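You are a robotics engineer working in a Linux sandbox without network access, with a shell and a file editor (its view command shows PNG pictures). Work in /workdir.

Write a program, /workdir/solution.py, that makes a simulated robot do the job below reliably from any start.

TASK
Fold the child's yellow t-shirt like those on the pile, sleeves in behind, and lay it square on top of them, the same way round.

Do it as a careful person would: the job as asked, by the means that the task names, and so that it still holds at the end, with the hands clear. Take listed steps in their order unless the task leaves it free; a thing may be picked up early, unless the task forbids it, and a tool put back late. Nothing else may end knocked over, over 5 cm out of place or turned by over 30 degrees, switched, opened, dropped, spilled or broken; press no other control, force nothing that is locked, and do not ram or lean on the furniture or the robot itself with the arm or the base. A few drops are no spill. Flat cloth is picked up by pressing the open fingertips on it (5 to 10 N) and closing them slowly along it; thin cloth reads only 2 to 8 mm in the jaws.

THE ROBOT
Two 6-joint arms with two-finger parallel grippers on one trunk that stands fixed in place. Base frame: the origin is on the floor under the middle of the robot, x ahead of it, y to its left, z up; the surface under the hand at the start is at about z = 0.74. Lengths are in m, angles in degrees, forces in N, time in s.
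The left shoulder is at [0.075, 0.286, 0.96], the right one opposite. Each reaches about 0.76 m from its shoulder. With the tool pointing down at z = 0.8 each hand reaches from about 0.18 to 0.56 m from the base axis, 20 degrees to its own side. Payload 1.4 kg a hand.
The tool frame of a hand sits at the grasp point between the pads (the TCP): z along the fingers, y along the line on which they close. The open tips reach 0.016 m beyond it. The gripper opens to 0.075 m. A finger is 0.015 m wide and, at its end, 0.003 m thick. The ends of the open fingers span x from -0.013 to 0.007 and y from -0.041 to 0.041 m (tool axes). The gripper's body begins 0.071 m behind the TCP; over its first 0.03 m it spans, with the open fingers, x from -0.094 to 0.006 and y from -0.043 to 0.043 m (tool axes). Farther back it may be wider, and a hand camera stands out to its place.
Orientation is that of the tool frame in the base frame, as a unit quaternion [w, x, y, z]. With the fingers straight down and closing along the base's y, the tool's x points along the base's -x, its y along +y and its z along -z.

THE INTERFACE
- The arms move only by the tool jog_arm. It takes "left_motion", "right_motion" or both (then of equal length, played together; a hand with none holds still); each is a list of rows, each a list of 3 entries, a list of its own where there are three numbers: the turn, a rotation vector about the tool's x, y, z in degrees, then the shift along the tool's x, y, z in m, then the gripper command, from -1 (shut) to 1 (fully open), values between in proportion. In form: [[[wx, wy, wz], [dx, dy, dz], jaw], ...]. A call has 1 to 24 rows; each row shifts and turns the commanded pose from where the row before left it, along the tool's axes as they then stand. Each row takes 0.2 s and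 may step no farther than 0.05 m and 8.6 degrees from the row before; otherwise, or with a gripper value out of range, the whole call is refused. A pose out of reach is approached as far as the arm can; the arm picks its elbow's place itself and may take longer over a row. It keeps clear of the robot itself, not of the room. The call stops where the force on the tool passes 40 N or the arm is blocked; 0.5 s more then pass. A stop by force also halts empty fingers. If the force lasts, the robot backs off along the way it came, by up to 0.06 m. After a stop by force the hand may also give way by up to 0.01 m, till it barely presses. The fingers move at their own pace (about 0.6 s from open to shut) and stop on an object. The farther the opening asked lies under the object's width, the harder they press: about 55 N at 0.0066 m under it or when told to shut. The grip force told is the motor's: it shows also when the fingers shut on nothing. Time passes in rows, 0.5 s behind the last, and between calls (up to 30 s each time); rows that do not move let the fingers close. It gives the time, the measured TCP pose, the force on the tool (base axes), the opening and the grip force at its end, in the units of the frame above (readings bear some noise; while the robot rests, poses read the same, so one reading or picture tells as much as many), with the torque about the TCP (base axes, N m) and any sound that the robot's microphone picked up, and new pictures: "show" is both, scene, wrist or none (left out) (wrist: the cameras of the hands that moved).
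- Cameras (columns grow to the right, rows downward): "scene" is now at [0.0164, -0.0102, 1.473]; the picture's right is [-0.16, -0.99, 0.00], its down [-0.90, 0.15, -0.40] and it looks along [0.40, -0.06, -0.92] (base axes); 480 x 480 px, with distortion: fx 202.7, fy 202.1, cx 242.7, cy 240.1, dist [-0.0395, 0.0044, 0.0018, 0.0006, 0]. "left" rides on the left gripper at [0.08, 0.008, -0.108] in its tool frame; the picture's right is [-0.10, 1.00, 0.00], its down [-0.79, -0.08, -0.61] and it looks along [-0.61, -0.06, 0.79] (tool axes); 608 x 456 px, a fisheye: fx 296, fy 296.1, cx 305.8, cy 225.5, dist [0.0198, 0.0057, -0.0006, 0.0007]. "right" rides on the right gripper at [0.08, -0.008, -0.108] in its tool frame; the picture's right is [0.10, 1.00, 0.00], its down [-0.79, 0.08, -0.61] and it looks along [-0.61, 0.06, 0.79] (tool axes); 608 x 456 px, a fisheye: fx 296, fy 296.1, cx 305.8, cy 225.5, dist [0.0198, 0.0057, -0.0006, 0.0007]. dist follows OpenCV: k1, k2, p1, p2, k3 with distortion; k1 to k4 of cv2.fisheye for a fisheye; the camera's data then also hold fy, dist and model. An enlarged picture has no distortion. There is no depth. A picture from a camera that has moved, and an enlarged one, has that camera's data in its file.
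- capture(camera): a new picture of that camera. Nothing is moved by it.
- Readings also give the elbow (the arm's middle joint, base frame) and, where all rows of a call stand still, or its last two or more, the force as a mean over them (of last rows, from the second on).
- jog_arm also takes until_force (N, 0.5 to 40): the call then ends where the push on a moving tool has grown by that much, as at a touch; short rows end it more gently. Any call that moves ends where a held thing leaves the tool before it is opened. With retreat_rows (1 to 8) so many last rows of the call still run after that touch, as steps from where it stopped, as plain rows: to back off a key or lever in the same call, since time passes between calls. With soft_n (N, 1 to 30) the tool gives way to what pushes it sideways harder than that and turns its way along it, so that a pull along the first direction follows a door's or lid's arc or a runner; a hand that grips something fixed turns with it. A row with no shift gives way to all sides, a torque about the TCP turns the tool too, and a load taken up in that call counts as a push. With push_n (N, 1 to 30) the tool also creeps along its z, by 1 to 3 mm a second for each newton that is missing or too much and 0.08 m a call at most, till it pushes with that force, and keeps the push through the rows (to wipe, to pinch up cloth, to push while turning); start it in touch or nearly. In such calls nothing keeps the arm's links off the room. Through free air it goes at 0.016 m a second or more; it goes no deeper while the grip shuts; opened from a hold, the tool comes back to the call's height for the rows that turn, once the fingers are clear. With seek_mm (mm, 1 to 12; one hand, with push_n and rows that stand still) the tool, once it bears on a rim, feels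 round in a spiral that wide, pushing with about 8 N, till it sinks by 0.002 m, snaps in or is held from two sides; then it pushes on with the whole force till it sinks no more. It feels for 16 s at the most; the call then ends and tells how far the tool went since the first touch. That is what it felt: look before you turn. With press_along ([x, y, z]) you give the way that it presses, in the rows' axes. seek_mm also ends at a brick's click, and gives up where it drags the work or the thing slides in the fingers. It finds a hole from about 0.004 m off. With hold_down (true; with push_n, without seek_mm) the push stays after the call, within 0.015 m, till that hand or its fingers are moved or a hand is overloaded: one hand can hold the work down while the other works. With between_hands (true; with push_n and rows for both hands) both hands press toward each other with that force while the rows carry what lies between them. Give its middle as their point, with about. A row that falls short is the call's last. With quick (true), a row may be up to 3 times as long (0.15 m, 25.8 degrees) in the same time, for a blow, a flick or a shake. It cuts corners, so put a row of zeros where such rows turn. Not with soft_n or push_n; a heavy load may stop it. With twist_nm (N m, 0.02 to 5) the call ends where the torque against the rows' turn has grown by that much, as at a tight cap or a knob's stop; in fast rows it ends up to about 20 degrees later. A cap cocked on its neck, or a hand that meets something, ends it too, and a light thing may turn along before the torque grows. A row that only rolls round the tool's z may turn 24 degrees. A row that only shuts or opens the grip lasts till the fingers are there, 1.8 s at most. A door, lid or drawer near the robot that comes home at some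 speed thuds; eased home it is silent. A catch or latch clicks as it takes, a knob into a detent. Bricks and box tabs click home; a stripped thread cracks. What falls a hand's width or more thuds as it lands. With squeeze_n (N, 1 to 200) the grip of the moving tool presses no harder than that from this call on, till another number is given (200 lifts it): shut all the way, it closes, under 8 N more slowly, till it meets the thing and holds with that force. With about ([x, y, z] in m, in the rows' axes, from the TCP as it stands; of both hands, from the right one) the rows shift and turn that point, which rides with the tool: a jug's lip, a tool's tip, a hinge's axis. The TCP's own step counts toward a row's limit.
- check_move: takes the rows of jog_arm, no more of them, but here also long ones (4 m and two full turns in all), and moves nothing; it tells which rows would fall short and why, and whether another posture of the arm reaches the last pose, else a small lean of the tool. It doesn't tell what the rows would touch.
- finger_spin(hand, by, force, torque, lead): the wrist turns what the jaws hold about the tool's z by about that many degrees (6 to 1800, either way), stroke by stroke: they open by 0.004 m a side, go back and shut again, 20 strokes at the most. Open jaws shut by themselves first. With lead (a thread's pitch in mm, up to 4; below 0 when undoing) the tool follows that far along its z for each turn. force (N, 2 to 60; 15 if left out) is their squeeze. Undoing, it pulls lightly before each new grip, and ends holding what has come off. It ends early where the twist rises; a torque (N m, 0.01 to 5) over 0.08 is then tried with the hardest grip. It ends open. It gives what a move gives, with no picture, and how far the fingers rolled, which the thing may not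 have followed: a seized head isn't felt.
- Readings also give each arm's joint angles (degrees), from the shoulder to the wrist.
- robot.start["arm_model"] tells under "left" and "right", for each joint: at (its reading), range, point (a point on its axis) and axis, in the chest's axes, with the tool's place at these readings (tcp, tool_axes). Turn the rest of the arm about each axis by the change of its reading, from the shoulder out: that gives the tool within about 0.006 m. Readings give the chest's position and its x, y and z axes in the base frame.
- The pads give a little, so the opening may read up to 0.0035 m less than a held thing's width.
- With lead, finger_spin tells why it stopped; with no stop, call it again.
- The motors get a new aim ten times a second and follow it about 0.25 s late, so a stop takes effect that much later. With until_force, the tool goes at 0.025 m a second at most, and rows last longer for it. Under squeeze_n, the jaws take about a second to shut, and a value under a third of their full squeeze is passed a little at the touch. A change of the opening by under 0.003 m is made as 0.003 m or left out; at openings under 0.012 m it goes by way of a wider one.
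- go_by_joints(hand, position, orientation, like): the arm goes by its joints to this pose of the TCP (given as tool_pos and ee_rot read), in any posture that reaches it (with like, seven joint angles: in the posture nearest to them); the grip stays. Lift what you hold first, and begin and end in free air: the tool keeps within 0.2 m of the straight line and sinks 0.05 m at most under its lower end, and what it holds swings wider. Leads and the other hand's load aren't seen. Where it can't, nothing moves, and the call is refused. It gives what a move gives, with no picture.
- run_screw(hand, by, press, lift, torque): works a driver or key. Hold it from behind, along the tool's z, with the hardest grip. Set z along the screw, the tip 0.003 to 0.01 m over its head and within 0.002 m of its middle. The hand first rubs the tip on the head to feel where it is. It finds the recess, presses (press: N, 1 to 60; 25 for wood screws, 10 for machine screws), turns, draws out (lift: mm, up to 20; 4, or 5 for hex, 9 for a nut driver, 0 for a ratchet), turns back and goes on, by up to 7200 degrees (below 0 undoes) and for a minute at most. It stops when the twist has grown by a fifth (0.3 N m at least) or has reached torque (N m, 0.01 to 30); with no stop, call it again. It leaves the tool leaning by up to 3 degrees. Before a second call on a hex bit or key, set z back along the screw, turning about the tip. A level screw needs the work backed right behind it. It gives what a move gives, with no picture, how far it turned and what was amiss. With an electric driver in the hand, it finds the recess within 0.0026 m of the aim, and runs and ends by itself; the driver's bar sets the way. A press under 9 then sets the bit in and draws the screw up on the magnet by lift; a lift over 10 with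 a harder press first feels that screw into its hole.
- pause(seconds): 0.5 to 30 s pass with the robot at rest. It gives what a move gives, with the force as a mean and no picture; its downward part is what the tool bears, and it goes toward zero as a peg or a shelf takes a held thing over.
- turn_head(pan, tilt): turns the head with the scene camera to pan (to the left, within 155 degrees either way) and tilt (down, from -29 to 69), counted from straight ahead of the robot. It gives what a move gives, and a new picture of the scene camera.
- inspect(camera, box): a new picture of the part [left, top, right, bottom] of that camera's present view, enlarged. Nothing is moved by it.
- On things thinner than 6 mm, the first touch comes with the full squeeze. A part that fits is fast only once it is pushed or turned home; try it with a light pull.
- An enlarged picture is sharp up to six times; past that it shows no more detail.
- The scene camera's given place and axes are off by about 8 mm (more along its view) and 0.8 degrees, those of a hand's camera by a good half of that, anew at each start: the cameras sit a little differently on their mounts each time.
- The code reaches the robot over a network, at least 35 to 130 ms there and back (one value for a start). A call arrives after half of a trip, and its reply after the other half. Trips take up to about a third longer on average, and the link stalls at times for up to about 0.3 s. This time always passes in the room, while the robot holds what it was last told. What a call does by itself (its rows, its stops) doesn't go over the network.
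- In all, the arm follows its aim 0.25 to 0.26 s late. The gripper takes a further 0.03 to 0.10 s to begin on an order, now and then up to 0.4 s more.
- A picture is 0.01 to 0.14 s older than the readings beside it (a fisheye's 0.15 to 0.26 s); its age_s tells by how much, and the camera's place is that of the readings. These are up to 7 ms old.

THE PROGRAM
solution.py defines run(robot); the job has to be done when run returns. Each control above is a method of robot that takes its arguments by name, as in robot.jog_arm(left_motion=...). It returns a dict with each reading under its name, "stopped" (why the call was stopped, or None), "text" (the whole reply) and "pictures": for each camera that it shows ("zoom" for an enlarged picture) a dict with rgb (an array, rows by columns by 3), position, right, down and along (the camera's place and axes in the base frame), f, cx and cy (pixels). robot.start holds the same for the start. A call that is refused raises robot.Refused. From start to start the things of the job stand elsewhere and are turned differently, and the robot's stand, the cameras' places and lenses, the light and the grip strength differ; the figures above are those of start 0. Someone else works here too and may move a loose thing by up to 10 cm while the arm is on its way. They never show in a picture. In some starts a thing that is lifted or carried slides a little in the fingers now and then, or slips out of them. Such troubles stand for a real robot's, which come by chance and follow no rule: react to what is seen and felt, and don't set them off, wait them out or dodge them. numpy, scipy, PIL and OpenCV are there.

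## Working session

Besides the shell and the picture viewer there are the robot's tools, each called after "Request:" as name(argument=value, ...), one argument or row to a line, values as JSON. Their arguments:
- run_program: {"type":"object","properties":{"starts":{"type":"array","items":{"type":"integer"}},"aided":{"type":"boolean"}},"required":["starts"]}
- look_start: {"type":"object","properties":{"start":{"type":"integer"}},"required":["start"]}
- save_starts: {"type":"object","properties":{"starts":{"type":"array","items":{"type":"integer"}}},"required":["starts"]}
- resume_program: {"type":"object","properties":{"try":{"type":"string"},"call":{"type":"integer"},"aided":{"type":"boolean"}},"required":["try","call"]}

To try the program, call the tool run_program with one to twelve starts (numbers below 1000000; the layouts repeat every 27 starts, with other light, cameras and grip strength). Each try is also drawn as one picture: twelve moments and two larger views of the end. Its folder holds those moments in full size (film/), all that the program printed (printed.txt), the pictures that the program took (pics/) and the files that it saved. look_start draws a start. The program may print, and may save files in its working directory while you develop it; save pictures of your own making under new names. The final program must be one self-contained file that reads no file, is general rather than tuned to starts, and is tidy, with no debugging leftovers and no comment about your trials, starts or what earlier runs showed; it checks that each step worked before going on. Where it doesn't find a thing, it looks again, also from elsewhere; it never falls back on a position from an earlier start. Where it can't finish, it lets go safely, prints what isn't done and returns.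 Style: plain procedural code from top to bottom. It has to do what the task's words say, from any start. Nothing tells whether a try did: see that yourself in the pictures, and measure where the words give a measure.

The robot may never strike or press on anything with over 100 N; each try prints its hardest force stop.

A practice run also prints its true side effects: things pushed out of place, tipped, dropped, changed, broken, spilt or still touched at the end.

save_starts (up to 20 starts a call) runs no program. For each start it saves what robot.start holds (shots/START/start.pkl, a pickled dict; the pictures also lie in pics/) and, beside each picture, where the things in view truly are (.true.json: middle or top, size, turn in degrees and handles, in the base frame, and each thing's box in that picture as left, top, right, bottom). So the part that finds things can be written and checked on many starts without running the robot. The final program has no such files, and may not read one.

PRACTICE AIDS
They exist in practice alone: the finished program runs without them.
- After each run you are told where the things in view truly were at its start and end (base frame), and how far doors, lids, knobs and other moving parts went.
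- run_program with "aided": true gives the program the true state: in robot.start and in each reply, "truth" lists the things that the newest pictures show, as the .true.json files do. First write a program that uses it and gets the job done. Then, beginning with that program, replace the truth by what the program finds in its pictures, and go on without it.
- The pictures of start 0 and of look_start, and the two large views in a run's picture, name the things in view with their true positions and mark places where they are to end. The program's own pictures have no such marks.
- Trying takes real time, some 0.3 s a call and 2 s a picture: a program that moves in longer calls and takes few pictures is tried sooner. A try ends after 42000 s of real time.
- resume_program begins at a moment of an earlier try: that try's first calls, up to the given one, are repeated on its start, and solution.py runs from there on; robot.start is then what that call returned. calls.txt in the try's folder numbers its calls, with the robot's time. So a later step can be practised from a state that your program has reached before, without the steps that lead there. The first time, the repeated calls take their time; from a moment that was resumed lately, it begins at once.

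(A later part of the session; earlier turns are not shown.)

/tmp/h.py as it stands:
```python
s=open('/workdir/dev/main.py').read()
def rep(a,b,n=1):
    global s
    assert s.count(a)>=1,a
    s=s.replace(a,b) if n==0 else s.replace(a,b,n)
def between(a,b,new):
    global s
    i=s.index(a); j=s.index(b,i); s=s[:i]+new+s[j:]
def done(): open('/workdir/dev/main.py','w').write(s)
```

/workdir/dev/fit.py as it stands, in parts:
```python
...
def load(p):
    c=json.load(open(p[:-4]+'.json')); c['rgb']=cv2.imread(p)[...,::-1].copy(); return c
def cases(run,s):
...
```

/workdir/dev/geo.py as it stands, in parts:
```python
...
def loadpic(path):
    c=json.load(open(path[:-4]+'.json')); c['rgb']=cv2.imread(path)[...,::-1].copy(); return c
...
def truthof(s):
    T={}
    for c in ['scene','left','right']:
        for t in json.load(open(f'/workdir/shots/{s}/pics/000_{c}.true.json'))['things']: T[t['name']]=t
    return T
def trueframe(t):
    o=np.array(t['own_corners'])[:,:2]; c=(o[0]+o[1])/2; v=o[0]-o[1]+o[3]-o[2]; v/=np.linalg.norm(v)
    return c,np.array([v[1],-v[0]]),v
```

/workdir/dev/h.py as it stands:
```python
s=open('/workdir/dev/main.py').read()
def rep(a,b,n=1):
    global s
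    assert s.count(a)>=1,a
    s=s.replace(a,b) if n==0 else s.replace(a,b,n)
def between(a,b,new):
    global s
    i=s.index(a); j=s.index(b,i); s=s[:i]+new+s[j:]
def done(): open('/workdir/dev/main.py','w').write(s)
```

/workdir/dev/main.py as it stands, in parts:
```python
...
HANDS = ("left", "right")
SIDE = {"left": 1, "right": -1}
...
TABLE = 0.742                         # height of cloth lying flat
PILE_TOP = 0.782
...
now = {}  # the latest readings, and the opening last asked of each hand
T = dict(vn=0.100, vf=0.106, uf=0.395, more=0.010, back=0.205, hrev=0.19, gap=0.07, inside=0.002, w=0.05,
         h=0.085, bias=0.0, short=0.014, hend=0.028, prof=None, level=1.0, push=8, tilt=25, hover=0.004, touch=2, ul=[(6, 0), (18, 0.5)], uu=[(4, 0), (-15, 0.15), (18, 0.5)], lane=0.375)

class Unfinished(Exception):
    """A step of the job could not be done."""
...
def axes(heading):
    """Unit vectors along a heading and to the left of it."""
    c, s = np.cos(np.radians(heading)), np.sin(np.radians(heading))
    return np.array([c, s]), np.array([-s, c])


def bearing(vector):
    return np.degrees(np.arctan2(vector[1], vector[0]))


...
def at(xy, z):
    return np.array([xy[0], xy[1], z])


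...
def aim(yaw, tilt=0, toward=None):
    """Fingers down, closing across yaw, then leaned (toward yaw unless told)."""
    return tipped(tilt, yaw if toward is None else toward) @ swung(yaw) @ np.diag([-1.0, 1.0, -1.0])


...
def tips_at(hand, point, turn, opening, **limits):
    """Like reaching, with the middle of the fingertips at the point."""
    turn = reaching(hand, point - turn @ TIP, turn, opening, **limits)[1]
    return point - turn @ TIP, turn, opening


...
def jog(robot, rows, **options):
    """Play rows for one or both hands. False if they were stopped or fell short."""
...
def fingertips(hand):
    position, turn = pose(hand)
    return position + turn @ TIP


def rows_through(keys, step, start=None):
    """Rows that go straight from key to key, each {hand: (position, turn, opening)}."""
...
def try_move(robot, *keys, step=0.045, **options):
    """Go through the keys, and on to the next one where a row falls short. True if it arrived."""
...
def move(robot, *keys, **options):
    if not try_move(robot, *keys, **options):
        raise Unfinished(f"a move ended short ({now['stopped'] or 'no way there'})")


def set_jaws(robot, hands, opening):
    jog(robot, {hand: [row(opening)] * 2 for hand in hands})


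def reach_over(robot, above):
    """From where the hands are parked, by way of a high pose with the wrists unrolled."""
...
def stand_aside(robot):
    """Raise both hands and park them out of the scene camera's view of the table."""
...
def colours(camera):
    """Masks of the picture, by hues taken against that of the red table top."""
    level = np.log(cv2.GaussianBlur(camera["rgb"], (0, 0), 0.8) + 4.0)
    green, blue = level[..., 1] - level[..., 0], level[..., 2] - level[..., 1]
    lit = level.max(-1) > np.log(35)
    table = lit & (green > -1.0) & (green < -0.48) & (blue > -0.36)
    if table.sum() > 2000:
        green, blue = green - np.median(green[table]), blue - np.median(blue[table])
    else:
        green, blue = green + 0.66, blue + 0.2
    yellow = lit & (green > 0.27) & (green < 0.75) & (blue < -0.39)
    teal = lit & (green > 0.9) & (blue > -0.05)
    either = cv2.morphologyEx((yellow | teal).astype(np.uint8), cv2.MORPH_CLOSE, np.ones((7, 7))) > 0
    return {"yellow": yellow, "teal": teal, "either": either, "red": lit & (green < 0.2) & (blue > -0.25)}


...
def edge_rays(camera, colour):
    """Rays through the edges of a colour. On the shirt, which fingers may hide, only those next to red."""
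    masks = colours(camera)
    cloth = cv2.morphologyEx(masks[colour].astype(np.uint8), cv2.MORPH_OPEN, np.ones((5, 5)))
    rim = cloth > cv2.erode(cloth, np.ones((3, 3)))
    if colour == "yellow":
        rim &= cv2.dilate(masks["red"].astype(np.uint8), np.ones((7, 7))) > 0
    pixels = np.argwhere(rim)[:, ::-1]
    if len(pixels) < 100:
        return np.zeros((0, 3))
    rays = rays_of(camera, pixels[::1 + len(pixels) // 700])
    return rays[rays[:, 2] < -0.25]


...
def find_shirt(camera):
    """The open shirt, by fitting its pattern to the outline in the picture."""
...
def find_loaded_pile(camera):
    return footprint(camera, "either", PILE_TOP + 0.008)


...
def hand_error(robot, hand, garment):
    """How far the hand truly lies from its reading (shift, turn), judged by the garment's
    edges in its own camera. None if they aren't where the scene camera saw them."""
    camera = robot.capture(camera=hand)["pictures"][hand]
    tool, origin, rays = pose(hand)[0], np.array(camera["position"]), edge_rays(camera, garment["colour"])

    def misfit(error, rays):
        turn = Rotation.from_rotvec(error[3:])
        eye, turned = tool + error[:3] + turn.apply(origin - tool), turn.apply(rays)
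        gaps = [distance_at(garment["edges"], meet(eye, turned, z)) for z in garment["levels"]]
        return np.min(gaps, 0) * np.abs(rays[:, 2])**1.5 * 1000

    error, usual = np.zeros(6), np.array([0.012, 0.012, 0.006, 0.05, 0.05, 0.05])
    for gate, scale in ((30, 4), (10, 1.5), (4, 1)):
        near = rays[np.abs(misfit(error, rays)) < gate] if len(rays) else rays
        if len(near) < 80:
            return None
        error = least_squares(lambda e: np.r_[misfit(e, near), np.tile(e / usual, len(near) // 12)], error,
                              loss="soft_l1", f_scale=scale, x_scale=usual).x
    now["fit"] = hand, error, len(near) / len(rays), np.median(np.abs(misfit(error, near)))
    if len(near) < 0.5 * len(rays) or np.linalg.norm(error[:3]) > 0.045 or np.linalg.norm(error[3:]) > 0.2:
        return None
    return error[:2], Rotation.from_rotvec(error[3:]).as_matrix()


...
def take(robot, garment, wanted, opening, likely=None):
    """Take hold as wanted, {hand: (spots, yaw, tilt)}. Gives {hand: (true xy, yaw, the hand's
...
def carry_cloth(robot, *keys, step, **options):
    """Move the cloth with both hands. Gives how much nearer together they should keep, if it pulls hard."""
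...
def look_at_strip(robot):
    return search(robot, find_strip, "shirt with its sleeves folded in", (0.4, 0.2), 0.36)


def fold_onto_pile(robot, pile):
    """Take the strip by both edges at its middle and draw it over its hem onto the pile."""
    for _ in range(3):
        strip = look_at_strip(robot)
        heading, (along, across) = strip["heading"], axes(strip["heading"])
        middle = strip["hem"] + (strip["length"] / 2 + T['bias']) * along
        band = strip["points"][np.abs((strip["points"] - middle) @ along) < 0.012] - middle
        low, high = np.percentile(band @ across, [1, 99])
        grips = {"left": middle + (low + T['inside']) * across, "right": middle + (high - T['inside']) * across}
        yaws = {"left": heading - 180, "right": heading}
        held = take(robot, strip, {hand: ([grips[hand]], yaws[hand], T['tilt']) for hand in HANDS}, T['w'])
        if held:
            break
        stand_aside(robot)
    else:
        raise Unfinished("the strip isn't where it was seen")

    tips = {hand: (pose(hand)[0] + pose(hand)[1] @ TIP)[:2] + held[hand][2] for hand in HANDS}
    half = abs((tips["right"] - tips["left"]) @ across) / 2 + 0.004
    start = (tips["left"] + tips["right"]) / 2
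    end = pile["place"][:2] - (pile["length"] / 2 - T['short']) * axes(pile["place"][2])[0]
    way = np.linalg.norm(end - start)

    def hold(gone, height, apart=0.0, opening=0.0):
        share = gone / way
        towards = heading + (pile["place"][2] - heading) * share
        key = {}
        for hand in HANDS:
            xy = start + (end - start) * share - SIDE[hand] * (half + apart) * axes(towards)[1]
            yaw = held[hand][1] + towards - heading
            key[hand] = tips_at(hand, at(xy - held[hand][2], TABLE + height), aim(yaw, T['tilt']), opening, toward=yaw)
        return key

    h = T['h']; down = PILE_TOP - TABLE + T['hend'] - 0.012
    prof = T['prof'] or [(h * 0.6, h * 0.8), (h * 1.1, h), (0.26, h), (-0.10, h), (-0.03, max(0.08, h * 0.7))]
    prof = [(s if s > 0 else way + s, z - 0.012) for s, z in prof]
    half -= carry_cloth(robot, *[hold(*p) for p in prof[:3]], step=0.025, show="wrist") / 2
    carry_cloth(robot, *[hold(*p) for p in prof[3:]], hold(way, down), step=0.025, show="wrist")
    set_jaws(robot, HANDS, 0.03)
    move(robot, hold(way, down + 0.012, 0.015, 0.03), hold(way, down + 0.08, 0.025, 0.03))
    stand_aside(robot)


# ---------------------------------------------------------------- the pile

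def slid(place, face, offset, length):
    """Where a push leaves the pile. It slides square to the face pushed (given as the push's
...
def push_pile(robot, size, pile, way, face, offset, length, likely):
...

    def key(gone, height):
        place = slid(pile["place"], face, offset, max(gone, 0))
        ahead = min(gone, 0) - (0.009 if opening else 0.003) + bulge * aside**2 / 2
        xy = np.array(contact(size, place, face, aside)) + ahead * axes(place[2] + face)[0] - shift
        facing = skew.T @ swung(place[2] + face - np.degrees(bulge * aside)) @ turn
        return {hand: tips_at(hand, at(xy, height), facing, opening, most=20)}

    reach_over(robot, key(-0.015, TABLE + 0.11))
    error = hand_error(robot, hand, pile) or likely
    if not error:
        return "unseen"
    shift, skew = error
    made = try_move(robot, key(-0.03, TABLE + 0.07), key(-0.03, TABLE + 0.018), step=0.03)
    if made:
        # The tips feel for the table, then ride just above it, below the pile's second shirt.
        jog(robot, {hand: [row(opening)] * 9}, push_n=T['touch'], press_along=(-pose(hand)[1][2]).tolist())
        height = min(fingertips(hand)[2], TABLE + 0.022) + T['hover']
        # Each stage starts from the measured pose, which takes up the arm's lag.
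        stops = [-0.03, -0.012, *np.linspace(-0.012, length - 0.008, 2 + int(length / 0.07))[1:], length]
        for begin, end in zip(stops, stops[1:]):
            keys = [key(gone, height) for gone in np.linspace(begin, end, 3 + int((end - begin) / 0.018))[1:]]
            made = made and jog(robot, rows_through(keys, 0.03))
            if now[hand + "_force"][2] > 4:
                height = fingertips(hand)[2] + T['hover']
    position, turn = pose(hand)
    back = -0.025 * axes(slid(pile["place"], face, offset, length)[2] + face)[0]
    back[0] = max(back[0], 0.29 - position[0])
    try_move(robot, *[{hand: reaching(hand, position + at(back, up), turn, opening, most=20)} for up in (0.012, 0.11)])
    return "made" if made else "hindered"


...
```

```bash
cd /workdir && python3 - <<'E'
exec(open('/workdir/dev/h.py').read())
rep("    yellow = lit & (green > 0.27) & (green < 0.75) & (blue < -0.39)\n",
"""    yellow = lit & (green > 0.27) & (green < 0.75)
    yellow &= cv2.dilate((yellow & (blue < 0.6 * green - 0.62)).astype(np.uint8), np.ones((3, 3))) > 0  # not wood
""")
rep('''    rim = cloth > cv2.erode(cloth, np.ones((3, 3)))
''','''    _, labels, patches, _ = cv2.connectedComponentsWithStats(cloth)
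    areas = np.r_[0, patches[1:, cv2.CC_STAT_AREA]]
    cloth = (areas > 0.2 * areas.max())[labels].astype(np.uint8)
    rim = cloth > cv2.erode(cloth, np.ones((3, 3)))
''')
rep("np.linalg.norm(error[:3]) > 0.045 or np.linalg.norm(error[3:]) > 0.2:","np.linalg.norm(error[:3]) > 0.07 or np.linalg.norm(error[3:]) > 0.25:")
rep('''    def key(gone, height):
        place = slid(pile["place"], face, offset, max(gone, 0))
        ahead = min(gone, 0) - (0.009''','''    def key(gone, height, ahead=0.0):
        place = slid(pile["place"], face, offset, max(gone, 0))
        ahead += min(gone, 0) - (0.009''')
rep("reach_over(robot, key(-0.015, TABLE + 0.11))","reach_over(robot, key(0, TABLE + 0.125, 0.03))")
between("    made = try_move(robot, key(-0.03, TABLE + 0.07)","        # Each stage starts",'''    made = try_move(robot, key(-0.03, TABLE + 0.09), key(-0.03, TABLE + 0.016), step=0.03)
    if made:
        # The tips feel for the table, then ride just above it, below the pile's second shirt.
        jog(robot, rows_through([key(-0.03, TABLE - 0.003)], 0.004), until_force=T['touch'])
        height = min(fingertips(hand)[2], TABLE + 0.007) + T['hover']
''')
rep('''                height = fingertips(hand)[2] + T['hover']
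''','''                height = np.clip(fingertips(hand)[2], height, TABLE + 0.011)
''')
rep("hover=0.004, touch=2","hover=0.003, touch=6")
between("def fold_onto_pile","# ---------------------------------------------------------------- the pile",'''def fold_onto_pile(robot, pile):
    """Take the strip by both edges at its middle and draw it over its hem onto the pile."""
    along, across = axes(pile["place"][2])
    end = pile["place"][:2] - (pile["length"] / 2 - T['short']) * along
    # The left hand ends stretched out; swung thus, its camera stays clear of the cloth.
    ending = {"left": (pile["place"][2] - 205, 0), "right": (pile["place"][2], T['tilt'])}
    reach_over(robot, {hand: tips_at(hand, at(end - SIDE[hand] * 0.08 * across, PILE_TOP + 0.09), aim(*ending[hand]), 0.05)
                       for hand in HANDS})
    end_shift = {hand: (hand_error(robot, hand, pile) or [np.zeros(2)])[0] for hand in HANDS}

    for _ in range(3):
        stand_aside(robot)
        strip = look_at_strip(robot)
        heading, (along, across) = strip["heading"], axes(strip["heading"])
        middle = strip["hem"] + (strip["length"] / 2 + T['bias']) * along
        band = strip["points"][np.abs((strip["points"] - middle) @ along) < 0.012] - middle
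        low, high = np.percentile(band @ across, [1, 99])
        grips = {"left": middle + (low + T['inside']) * across, "right": middle + (high - T['inside']) * across}
        yaws = {"left": heading - 180, "right": heading}
        held = take(robot, strip, {hand: ([grips[hand]], yaws[hand], T['tilt']) for hand in HANDS}, T['w'])
        if held:
            break
    else:
        raise Unfinished("the strip isn't where it was seen")

    tips = {hand: fingertips(hand)[:2] + held[hand][2] for hand in HANDS}
    half = abs((tips["right"] - tips["left"]) @ across) / 2 + 0.003
    start = (grips["left"] + grips["right"]) / 2
    way = np.linalg.norm(end - start)

    def hold(gone, height, apart=0.0, opening=0.0):
        def blend(first, last):
            return np.add(first, np.subtract(last, first) * gone / way)

        key = {}
        for hand in HANDS:
            xy = blend(start, end) - SIDE[hand] * (half + apart) * axes(blend(heading, pile["place"][2]))[1]
            tip = at(xy - blend(held[hand][2], end_shift[hand]), TABLE + height)
            key[hand] = tips_at(hand, tip, aim(*blend((held[hand][1], T['tilt']), ending[hand])), opening)
        return key

    h = T['h']; down = PILE_TOP - TABLE + T['hend'] - 0.012
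    prof = T['prof'] or [(h * 0.6, h * 0.8), (h * 1.1, h), (0.26, h), (-0.10, h + 0.01), (-0.03, h)]
    prof = [(s if s > 0 else way + s, z - 0.012) for s, z in prof]
    half -= carry_cloth(robot, *[hold(*p) for p in prof[:3]], step=0.025, show="wrist") / 2
    carry_cloth(robot, *[hold(*p) for p in prof[3:]], hold(way, down), step=0.025, show="wrist")
    set_jaws(robot, HANDS, 0.03)
    move(robot, hold(way, down + 0.012, 0.015, 0.03), hold(way, down + 0.08, 0.025, 0.03))
    stand_aside(robot)


''')
rep("short=0.014, hend=0.028","short=0.012, hend=0.040")
done()
E
python3 dev/dry2.py -e 0 10 12 18 21 23 11 19 | cut -c1-150
python3 - <<'E'
import sys,glob; sys.path.insert(0,'/workdir/dev')
from geo import *; import main as M
errs=[]
for d in sorted(glob.glob('/workdir/shots/*')):
    s=int(d.split('/')[-1]); c0,u,v=trueframe(truthof(s)['yellow t-shirt']); c=loadpic(f'{d}/pics/000_scene.png')
    r=M.find_shirt(c)
    errs.append((s,*((r['hem']-c0)*1000).round(),round(r['heading']-M.bearing(u),1)) if r else (s,999,999,999))
e=np.array(errs); print(np.abs(e[:,1:]).mean(0), e[np.argsort(-np.abs(e[:,1:3]).max(1))[:12]])
print(M.find_shirt(loadpic('/workdir/runs/030_start280/pics/003_zoom.png'))['hem'])
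E
```

```text
0 [ 0.41 -0.52] 10 t 218 bad 0  7
10 [ 0.55 -0.33] -21 t 253 bad 0  9
12 [ 0.32 -0.52] -14 t 215 bad 0  7
18 [ 0.53 -0.52] -20 t 252 bad 0  9
21 [ 0.33 -0.38] 7 t 191 bad 0  6
23 [ 0.37 -0.26] 10 t 205 bad 0  7
11 [ 0.41 -0.58] 20 t 245 bad 0  9
19 [ 0.54 -0.35] 25 t 221 bad 0  7
[103.90361446 102.46987952  96.76626506] [[ 2.10e+01  9.99e+02  9.99e+02  9.99e+02]
 [ 4.10e+02  9.99e+02  9.99e+02  9.99e+02]
 [ 4.22e+02  9.99e+02  9.99e+02  9.99e+02]
 [ 4.14e+02  9.99e+02  9.99e+02  9.99e+02]
 [ 4.13e+02  9.99e+02  9.99e+02  9.99e+02]
 [ 3.00e+00  9.99e+02  9.99e+02  9.99e+02]
 [ 4.04e+02  9.99e+02  9.99e+02  9.99e+02]
 [ 8.00e+00  9.99e+02  9.99e+02  9.99e+02]
 [ 2.80e+02  3.40e+01  1.90e+01  1.20e+00]
 [ 0.00e+00  2.60e+01 -6.00e+00 -3.00e-01]
 [ 5.50e+01  2.40e+01  4.00e+00  5.00e-01]
 [ 1.60e+01 -2.30e+01  7.00e+00  1.70e+00]]
[0.36438185 0.10158475]
```

```bash
cd /workdir && cat >> dev/fit.py <<'E'
def fit(garment,w):
    c=load(w); hand='left' if 'left' in w else 'right'
    class R:
        def capture(s,camera): return {'pictures':{camera:c}}
    sgn=1 if hand=='left' else -1
    B=np.array([c['right'],c['down'],c['along']]).T; C=np.array([[-0.10*sgn,1,0],[-0.79,-0.08*sgn,-0.61],[-0.61,-0.06*sgn,0.79]]).T
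    from scipy.spatial.transform import Rotation
    Rt=Rotation.from_matrix(B@np.linalg.inv(C)); q=Rt.as_quat()
    M.now[hand+'_tool_pos']=np.array(c['position'])-Rt.apply([0.08,0.008*sgn,-0.108]); M.now[hand+'_ee_rot']=[q[3],*q[:3]]; M.now.pop('fit',None)
    r=M.hand_error(R(),hand,garment); f=M.now.get('fit')
    return 'ok' if r else 'BAD', f and ((f[1][:3]*1000).round(), np.degrees(f[1][3:]).round(1), np.round(f[2:],2))
E
python3 - <<'E'
import sys; sys.path.insert(0,'/workdir/dev')
from fit import *
g=M.find_shirt(load('runs/030_start280/pics/003_zoom.png')); print(fit(g,'runs/030_start280/pics/007_right.png'))
ims=[]
for p in ['runs/030_start280/pics/003_zoom.png','runs/030_start280/pics/007_right.png','runs/030_start293/pics/121_right.png']:
    c=load(p); m=M.colours(c); im=c['rgb'][...,::-1].copy()
    cloth=cv2.morphologyEx(m['yellow'].astype(np.uint8),cv2.MORPH_OPEN,np.ones((5,5))); im[cloth>cv2.erode(cloth,np.ones((3,3)))]=(255,0,255); ims.append(cv2.resize(im,(int(im.shape[1]*456/im.shape[0]),456)))
cv2.imwrite('/tmp/a.png',np.hstack(ims))
for s in (270,294,281):
    for z,w in cases(30,s)[-7:]:
        g=M.find_loaded_pile(load(z)); print(s,w[-13:],g and fit(g,w))
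E
```

```text
('ok', (array([26., 12.,  2.]), array([0.3, 0.7, 3.4]), array([1.  , 0.35])))
270 160_right.png ('ok', (array([-3., 17., 12.]), array([ 0.7, -9.9,  2.3]), array([0.87, 1.14])))
270 175_right.png ('ok', (array([10., 20.,  0.]), array([ 8. , -1.9,  4.4]), array([0.84, 1.51])))
270 187_right.png ('ok', (array([13., 20., 11.]), array([ 0.5, -4.5,  0.3]), array([0.74, 0.7 ])))
270 193_right.png ('ok', (array([17., 19., 11.]), array([ 0.3, -3.5,  0.1]), array([0.76, 0.73])))
270 206_right.png ('ok', (array([ 13., -13.,  -6.]), array([ 0.4, -2. ,  6.4]), array([0.97, 0.94])))
270 218_right.png ('ok', (array([13., 19.,  8.]), array([-0.5, -8.3, -1.7]), array([0.73, 1.03])))
270 223_right.png ('ok', (array([16., 17., 10.]), array([ 0.1, -7.5, -1.9]), array([0.73, 1.05])))
294 071_right.png ('ok', (array([ 7., -4., 13.]), array([ 0.5, -1.4,  1.3]), array([0.98, 0.75])))
294 105_right.png ('ok', (array([-3.,  7.,  6.]), array([ 0.3, -1.5,  1.4]), array([0.99, 0.81])))
294 118_right.png ('ok', (array([-5.,  7., 24.]), array([-4.8, -4.8, -3.8]), array([0.83, 1.58])))
294 124_right.png ('ok', (array([-0.,  6., 25.]), array([-4.4, -3.4, -3.8]), array([0.81, 1.56])))
294 138_right.png ('ok', (array([ 32., -14.,  15.]), array([ 1.1,  3.1, -2. ]), array([0.68, 1.07])))
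294 150_right.png ('ok', (array([31., -9.,  6.]), array([1.5, 2.9, 4.7]), array([0.86, 1.44])))
294 162_right.png ('ok', (array([13.,  3.,  9.]), array([-1.6,  5. ,  3.6]), array([0.9 , 1.38])))
281 251_right.png ('ok', (array([ 3., 14., -2.]), array([-0.1,  1.3,  1.1]), array([0.89, 0.81])))
281 263_right.png ('ok', (array([ 3., 15., -4.]), array([-0.9,  0.4,  0.7]), array([0.9 , 1.02])))
281 275_right.png ('ok', (array([ 3., 15., -4.]), array([-1. ,  0.6,  1.1]), array([0.88, 0.96])))
281 287_right.png ('ok', (array([ 2., 13., -2.]), array([1. , 0.3, 0.7]), array([0.87, 0.78])))
281 298_right.png ('ok', (array([ 4., 12., -3.]), array([-0.1,  0.7,  0.7]), array([0.86, 0.97])))
281 310_right.png ('ok', (array([7., 6., 2.]), array([ 2.4,  1.1, -0.5]), array([0.93, 0.73])))
281 322_right.png ('ok', (array([ 16., -39.,  -2.]), array([10.4,  6. , -1.6]), array([0.55, 0.96])))
```

View /tmp/a.png

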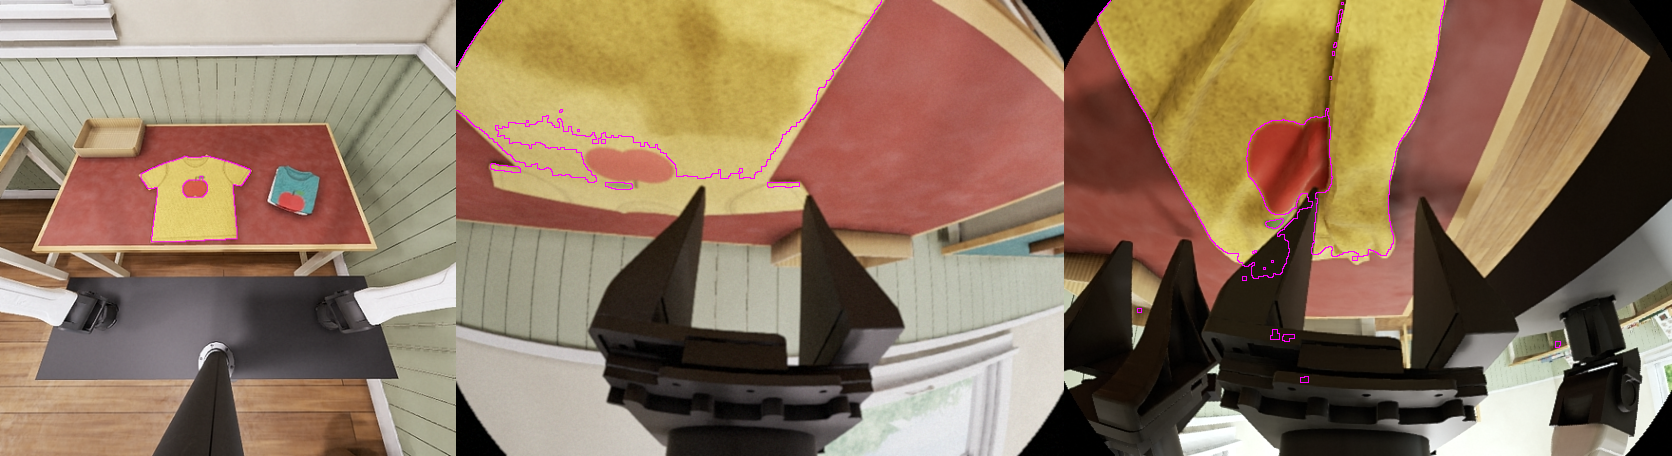

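```bash
cd /workdir && wc -l dev/main.py && sed -n 1,330p dev/main.py
```

```text
828 dev/main.py
"""Fold the yellow t-shirt like those on the pile and lay it on top of them.

1. The shirt is lifted along one side-fold line and laid down crosswise with a
   reversal, which puts both sleeves behind and leaves a strip, face up.
2. The pile stands beyond the left arm's reach, so it is slid in line with the
   strip, its collar end just below the strip's hem.
3. The strip is taken at its middle and drawn low over its own hem onto the
   pile, which halves it with the collar on top.
4. The pile is slid back to where it stood.

Headings are in degrees from the base's x; a garment's heading runs from its hem
to its collar. A place on the table is a pair (xy, heading).
"""
import cv2
import numpy as np
from scipy.ndimage import gaussian_filter, map_coordinates
from scipy.optimize import least_squares
from scipy.spatial.transform import Rotation

HANDS = ("left", "right")
SIDE = {"left": 1, "right": -1}
UP = np.array([0.0, 0.0, 1.0])
TIP = np.array([-0.003, 0.0, 0.016])  # middle of the fingertips, tool frame
EYE = np.array([0.08, 0.0, -0.108])   # the hand's camera, tool frame
BODY = np.array([[x, y, -0.071] for x in (-0.094, 0.006) for y in (-0.043, 0.043)])
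FULL = 0.075                          # widest opening
TABLE = 0.742                         # height of cloth lying flat
PILE_TOP = 0.782
STAND = 0.2                           # a low hand keeps ahead of this x, clear of the robot's stand
GYRATION = 0.089                      # radius at which the table's friction holds the pile
LANE = 85.0                           # heading of the strip
BOTH_LAYERS = 0.0027                  # least opening with front and back in the jaws
EMPTY = 0.0008

# Half of the shirt's pattern: distance from the hem, distance from the middle.
PATTERN = np.array([[0, .1665], [.257, .1665], [.249, .203], [.343, .259], [.408, .150],
                    [.438, .068], [.452, .054], [.440, .035], [.436, 0]])

# Grid on which pictures are laid out as seen from above.
CELL = 0.002
CORNER = np.array([0.05, -0.86])
GRID = np.stack(np.mgrid[:480, :860], -1) * CELL + CORNER

# Places of the pile (x, y, heading) over which its pushes are planned.
PLACES = np.stack(np.mgrid[0.27:0.63:0.006, -0.70:0.0:0.015, -55:135:5], -1)
PLACE_STEP = PLACES[1, 1, 1] - PLACES[0, 0, 0]
SPOTS = GRID[:350:5, :500:5]  # where the fingers may touch it
HOPELESS = 30.0  # a cost, counted in pushes

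now = {}  # the latest readings, and the opening last asked of each hand
T = dict(vn=0.100, vf=0.106, uf=0.395, more=0.010, back=0.205, hrev=0.19, gap=0.07, inside=0.002, w=0.05,
         h=0.085, bias=0.0, short=0.012, hend=0.040, prof=None, level=1.0, push=8, tilt=25, hover=0.003, touch=6, ul=[(6, 0), (18, 0.5)], uu=[(4, 0), (-15, 0.15), (18, 0.5)], lane=0.375)


class Unfinished(Exception):
    """A step of the job could not be done."""


# ---------------------------------------------------------------- geometry

def axes(heading):
    """Unit vectors along a heading and to the left of it."""
    c, s = np.cos(np.radians(heading)), np.sin(np.radians(heading))
    return np.array([c, s]), np.array([-s, c])


def bearing(vector):
    return np.degrees(np.arctan2(vector[1], vector[0]))


def wrap(angle, period=360):
    return (angle + period / 2) % period - period / 2


def at(xy, z):
    return np.array([xy[0], xy[1], z])


def tipped(tilt, toward):
    """Rotation that leans downward fingers by tilt toward a heading."""
    return Rotation.from_rotvec(-np.radians(tilt) * at(axes(toward)[1], 0)).as_matrix()


def swung(yaw):
    return Rotation.from_euler("z", yaw, degrees=True).as_matrix()


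def aim(yaw, tilt=0, toward=None):
    """Fingers down, closing across yaw, then leaned (toward yaw unless told)."""
    return tipped(tilt, yaw if toward is None else toward) @ swung(yaw) @ np.diag([-1.0, 1.0, -1.0])


def shoulder(hand):
    return np.array([0.06, 0.3 * SIDE[hand], 0.96])


def in_reach(hand, position, turn, most_roll=114):
    """Whether the arm gets to each position with room left in every joint, clear of table and stand."""
    eye, fingers = position + turn @ EYE, turn[:, 2]
    clear = eye[..., 2] > np.where(eye[..., 0] < STAND, 0.876, TABLE + 0.032)
    clear &= position[..., 2] + (BODY @ turn[2]).min() > TABLE + 0.016
    upper, fore, cuff = 0.264, 0.252, 0.074
    x, y, z = np.moveaxis(position + turn @ [-0.044, 0, -0.166] - shoulder(hand), -1, 0)
    r = np.hypot(x, y)
    out, across = np.stack([x / r, y / r, 0 * r], -1), np.stack([-y / r, x / r, 0 * r], -1)
    pitch = np.arctan2(out @ fingers, -fingers[2])
    r, z = r - 0.02 - cuff * np.sin(pitch), z + cuff * np.cos(pitch)
    span = np.clip(np.hypot(r, z), 0.15, 0.503)
    lift = np.arctan2(r, z) - np.arccos((upper**2 + span**2 - fore**2) / (2 * upper * span))
    elbow = np.pi + 0.24 - np.arccos((upper**2 + fore**2 - span**2) / (2 * upper * fore))
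    unrolled = -np.cos(pitch)[..., None] * out - np.sin(pitch)[..., None] * UP
    roll = np.arctan2(unrolled @ turn[:, 1], unrolled @ turn[:, 0])
    joints = np.stack([lift, elbow, np.pi - pitch - lift - elbow, np.arcsin(across @ fingers), roll], -1)
    return clear & (span == np.hypot(r, z)) & np.all(np.abs(np.degrees(joints)) < [112, 171, 84, 84, most_roll], -1)


def reaching(hand, position, turn, opening, toward=None, most=75):
    """The pose, its fingers leaned as little as the arm needs to get there, and as nearly
    toward a heading as that allows. Where no lean helps, the arm will go as far as it can."""
    outward = bearing(position - shoulder(hand))
    aside = 0 if toward is None else wrap(toward - outward)
    for share, limit in ((1, 30), (0.7, 30), (0.4, 30), (0, most))[3 * (toward is None):]:
        for tilt in sorted(range(-20, limit), key=abs):
            leaned = tipped(tilt, outward + share * aside) @ turn
            if in_reach(hand, position, leaned):
                return position, leaned, opening
    return position, turn, opening


def pinching(hand, spots, yaw, tilt):
    """The first of the spots that the hand reaches with both fingertips level, as (xy, yaw, tilt),
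    its fingers as nearly as asked. Leaned farther, the camera would touch the table."""
    options = [(swing, lean) for swing in range(-30, 71, 5) for lean in range(-15, 44, 2)]
    options.sort(key=lambda option: 0.7 * abs(option[0]) + abs(option[1] - tilt))
    for xy in spots:
        for swing, lean in options:
            turn = aim(yaw + swing, lean)
            if in_reach(hand, at(xy, TABLE) - turn @ TIP, turn):
                return xy, yaw + swing, lean
    raise Unfinished(f"the {hand} arm can't reach the cloth at {np.round(spots[0], 2)}")


def tips_at(hand, point, turn, opening, **limits):
    """Like reaching, with the middle of the fingertips at the point."""
    turn = reaching(hand, point - turn @ TIP, turn, opening, **limits)[1]
    return point - turn @ TIP, turn, opening


# ---------------------------------------------------------------- moving

def pose(hand):
    w, x, y, z = now[hand + "_ee_rot"]
    return np.array(now[hand + "_tool_pos"]), Rotation.from_quat([x, y, z, w]).as_matrix()


def jog(robot, rows, **options):
    """Play rows for one or both hands. False if they were stopped or fell short."""
    count = len(next(iter(rows.values())))
    for first in range(0, count, 24):
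        part = {hand + "_motion": rows[hand][first:first + 24] for hand in rows}
        now.update(robot.jog_arm(**part, **options))
        for hand in rows:
            now[hand + "_asked"] = (part[hand + "_motion"][-1][2] + 1) * FULL / 2
        if now["stopped"] or "out of reach" in now["text"]:
            return False
    return True


def row(opening, turn=(0, 0, 0), shift=(0, 0, 0)):
    return [[float(a) for a in turn], [float(a) for a in shift], float(2 * opening / FULL - 1)]


def fingertips(hand):
    position, turn = pose(hand)
    return position + turn @ TIP


def rows_through(keys, step, start=None):
    """Rows that go straight from key to key, each {hand: (position, turn, opening)}."""
    last = {hand: start[hand][:2] if start else pose(hand) for hand in keys[0]}
    rows = {hand: [] for hand in keys[0]}
    for key in keys:
        turns = {hand: Rotation.from_matrix(last[hand][1].T @ key[hand][1]) for hand in rows}
        count = 1 + int(max(max(np.linalg.norm(key[hand][0] - last[hand][0]) / step,
                                np.degrees(turns[hand].magnitude()) / 8) for hand in rows))
        for hand in rows:
            position, turn = last[hand]
            bit = turns[hand].as_rotvec() / count
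            for _ in range(count):
                rows[hand].append(row(key[hand][2], np.degrees(bit), turn.T @ (key[hand][0] - position) / count))
                turn = turn @ Rotation.from_rotvec(bit).as_matrix()
            last[hand] = key[hand][:2]
    return rows


def try_move(robot, *keys, step=0.045, **options):
    """Go through the keys, and on to the next one where a row falls short. True if it arrived."""
    for _ in range(4):
        ran = jog(robot, rows_through(keys, step), **options)
        if now["stopped"]:
            return False
        gaps = [max(np.linalg.norm(pose(hand)[0] - key[hand][0]) for hand in key) for key in keys]
        if ran or gaps[-1] < 0.02:
            return gaps[-1] < 0.05
        keys = keys[min(int(np.argmin(gaps)) + 1, len(keys) - 1):]
    return False


def move(robot, *keys, **options):
    if not try_move(robot, *keys, **options):
        raise Unfinished(f"a move ended short ({now['stopped'] or 'no way there'})")


def set_jaws(robot, hands, opening):
    jog(robot, {hand: [row(opening)] * 2 for hand in hands})


def reach_over(robot, above):
    """From where the hands are parked, by way of a high pose with the wrists unrolled."""
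    halfway = {}
    for hand, (position, _, opening) in above.items():
        outward = (position - shoulder(hand))[:2]
        halfway[hand] = reaching(hand, at(position[:2] - 0.4 * outward + [0.1, 0], 0.95), aim(bearing(outward)), opening)
    move(robot, halfway, above, step=0.049)
    now.update(robot.pause(seconds=0.5))


def stand_aside(robot):
    """Raise both hands and park them out of the scene camera's view of the table."""
    raised, parked = {}, {}
    for hand in HANDS:
        side, opening = SIDE[hand], now[hand + "_asked"]
        parked[hand] = np.array([0.15, 0.60 * side, 1.0]), aim(70 * side), opening
        position = pose(hand)[0]
        if np.linalg.norm(position - parked[hand][0]) > 0.15:
            xy = np.clip(position[:2] + [0, 0.1 * side], [0.3, -0.58], [0.45, 0.58])
            raised[hand] = reaching(hand, at(xy, 0.95), aim(bearing(xy - shoulder(hand)[:2])), opening)
        else:
            raised[hand] = parked[hand]
    move(robot, raised, parked, step=0.049)


# ---------------------------------------------------------------- seeing

def lens(camera):
    matrix = [[camera["f"], 0, camera["cx"]], [0, camera.get("fy", camera["f"]), camera["cy"]], [0, 0, 1]]
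    basis = np.array([camera["right"], camera["down"], camera["along"]])
    return np.array(matrix, float), np.array(camera.get("dist", np.zeros(5)), float), basis


def pixels_of(camera, points):
    """Where points lie in a scene picture, its slight distortion aside."""
    matrix, _, basis = lens(camera)
    seen = (points - camera["position"]) @ basis.T @ matrix.T
    return seen[..., :2] / np.maximum(seen[..., 2:], 1e-6)


def rays_of(camera, pixels):
    matrix, dist, basis = lens(camera)
    undistort = cv2.fisheye.undistortPoints if camera.get("model") == "fisheye" else cv2.undistortPoints
    flat = undistort(pixels.astype(float).reshape(-1, 1, 2), matrix, dist).reshape(-1, 2)
    rays = np.c_[flat, np.ones(len(flat))] @ basis
    return rays / np.linalg.norm(rays, axis=1, keepdims=True)


def meet(origin, rays, z):
    """Where rays meet the level z."""
    return origin[:2] + rays[:, :2] * ((z - origin[2]) / np.minimum(rays[:, 2:], -1e-3))


def colours(camera):
    """Masks of the picture, by hues taken against that of the red table top."""
    level = np.log(cv2.GaussianBlur(camera["rgb"], (0, 0), 0.8) + 4.0)
    green, blue = level[..., 1] - level[..., 0], level[..., 2] - level[..., 1]
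    lit = level.max(-1) > np.log(35)
    table = lit & (green > -1.0) & (green < -0.48) & (blue > -0.36)
    if table.sum() > 2000:
        green, blue = green - np.median(green[table]), blue - np.median(blue[table])
    else:
        green, blue = green + 0.66, blue + 0.2
    yellow = lit & (green > 0.27) & (green < 0.75)
    yellow &= cv2.dilate((yellow & (blue < 0.6 * green - 0.62)).astype(np.uint8), np.ones((3, 3))) > 0  # not wood
    teal = lit & (green > 0.9) & (blue > -0.05)
    either = cv2.morphologyEx((yellow | teal).astype(np.uint8), cv2.MORPH_CLOSE, np.ones((7, 7))) > 0
    return {"yellow": yellow, "teal": teal, "either": either, "red": lit & (green < 0.2) & (blue > -0.25)}


def from_above(camera, mask, z):
    """The mask laid on the grid, as if all it shows were at the level z."""
    pixels = pixels_of(camera, np.dstack([GRID, np.full(GRID.shape[:2], z)])).astype(np.float32)
    return cv2.remap(mask.astype(np.float32), pixels, None, cv2.INTER_LINEAR) > 0.5


def largest(mask, hull=False):
    """The largest patch of a mask, without thin strays and with its holes filled."""
    solid = cv2.morphologyEx(mask.astype(np.uint8), cv2.MORPH_OPEN, np.ones((3, 3)))
    outlines = cv2.findContours(solid, cv2.RETR_EXTERNAL, cv2.CHAIN_APPROX_NONE)[0]
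    patch = np.zeros_like(solid)
    if outlines:
        outline = max(outlines, key=cv2.contourArea)
        cv2.drawContours(patch, [cv2.convexHull(outline) if hull else outline], 0, 1, -1)
    return patch > 0


def distances(mask):
    """Distance of each grid cell from the mask's edge, below zero inside."""
    inside, outside = (cv2.distanceTransform(m.astype(np.uint8), cv2.DIST_L2, 0) for m in (mask, ~mask))
    return np.where(mask, 0.5 - inside, outside - 0.5) * CELL


def distance_at(field, xy):
    return map_coordinates(field, np.moveaxis((xy - CORNER) / CELL, -1, 0), order=1, mode="nearest")


def edge_rays(camera, colour):
    """Rays through the edges of a colour. On the shirt, which fingers may hide, only those next to red."""
    masks = colours(camera)
    cloth = cv2.morphologyEx(masks[colour].astype(np.uint8), cv2.MORPH_OPEN, np.ones((5, 5)))
    _, labels, patches, _ = cv2.connectedComponentsWithStats(cloth)
    areas = np.r_[0, patches[1:, cv2.CC_STAT_AREA]]
    cloth = (areas > 0.2 * areas.max())[labels].astype(np.uint8)
    rim = cloth > cv2.erode(cloth, np.ones((3, 3)))
    if colour == "yellow":
        rim &= cv2.dilate(masks["red"].astype(np.uint8), np.ones((7, 7))) > 0
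    pixels = np.argwhere(rim)[:, ::-1]
    if len(pixels) < 100:
        return np.zeros((0, 3))
    rays = rays_of(camera, pixels[::1 + len(pixels) // 700])
    return rays[rays[:, 2] < -0.25]
```

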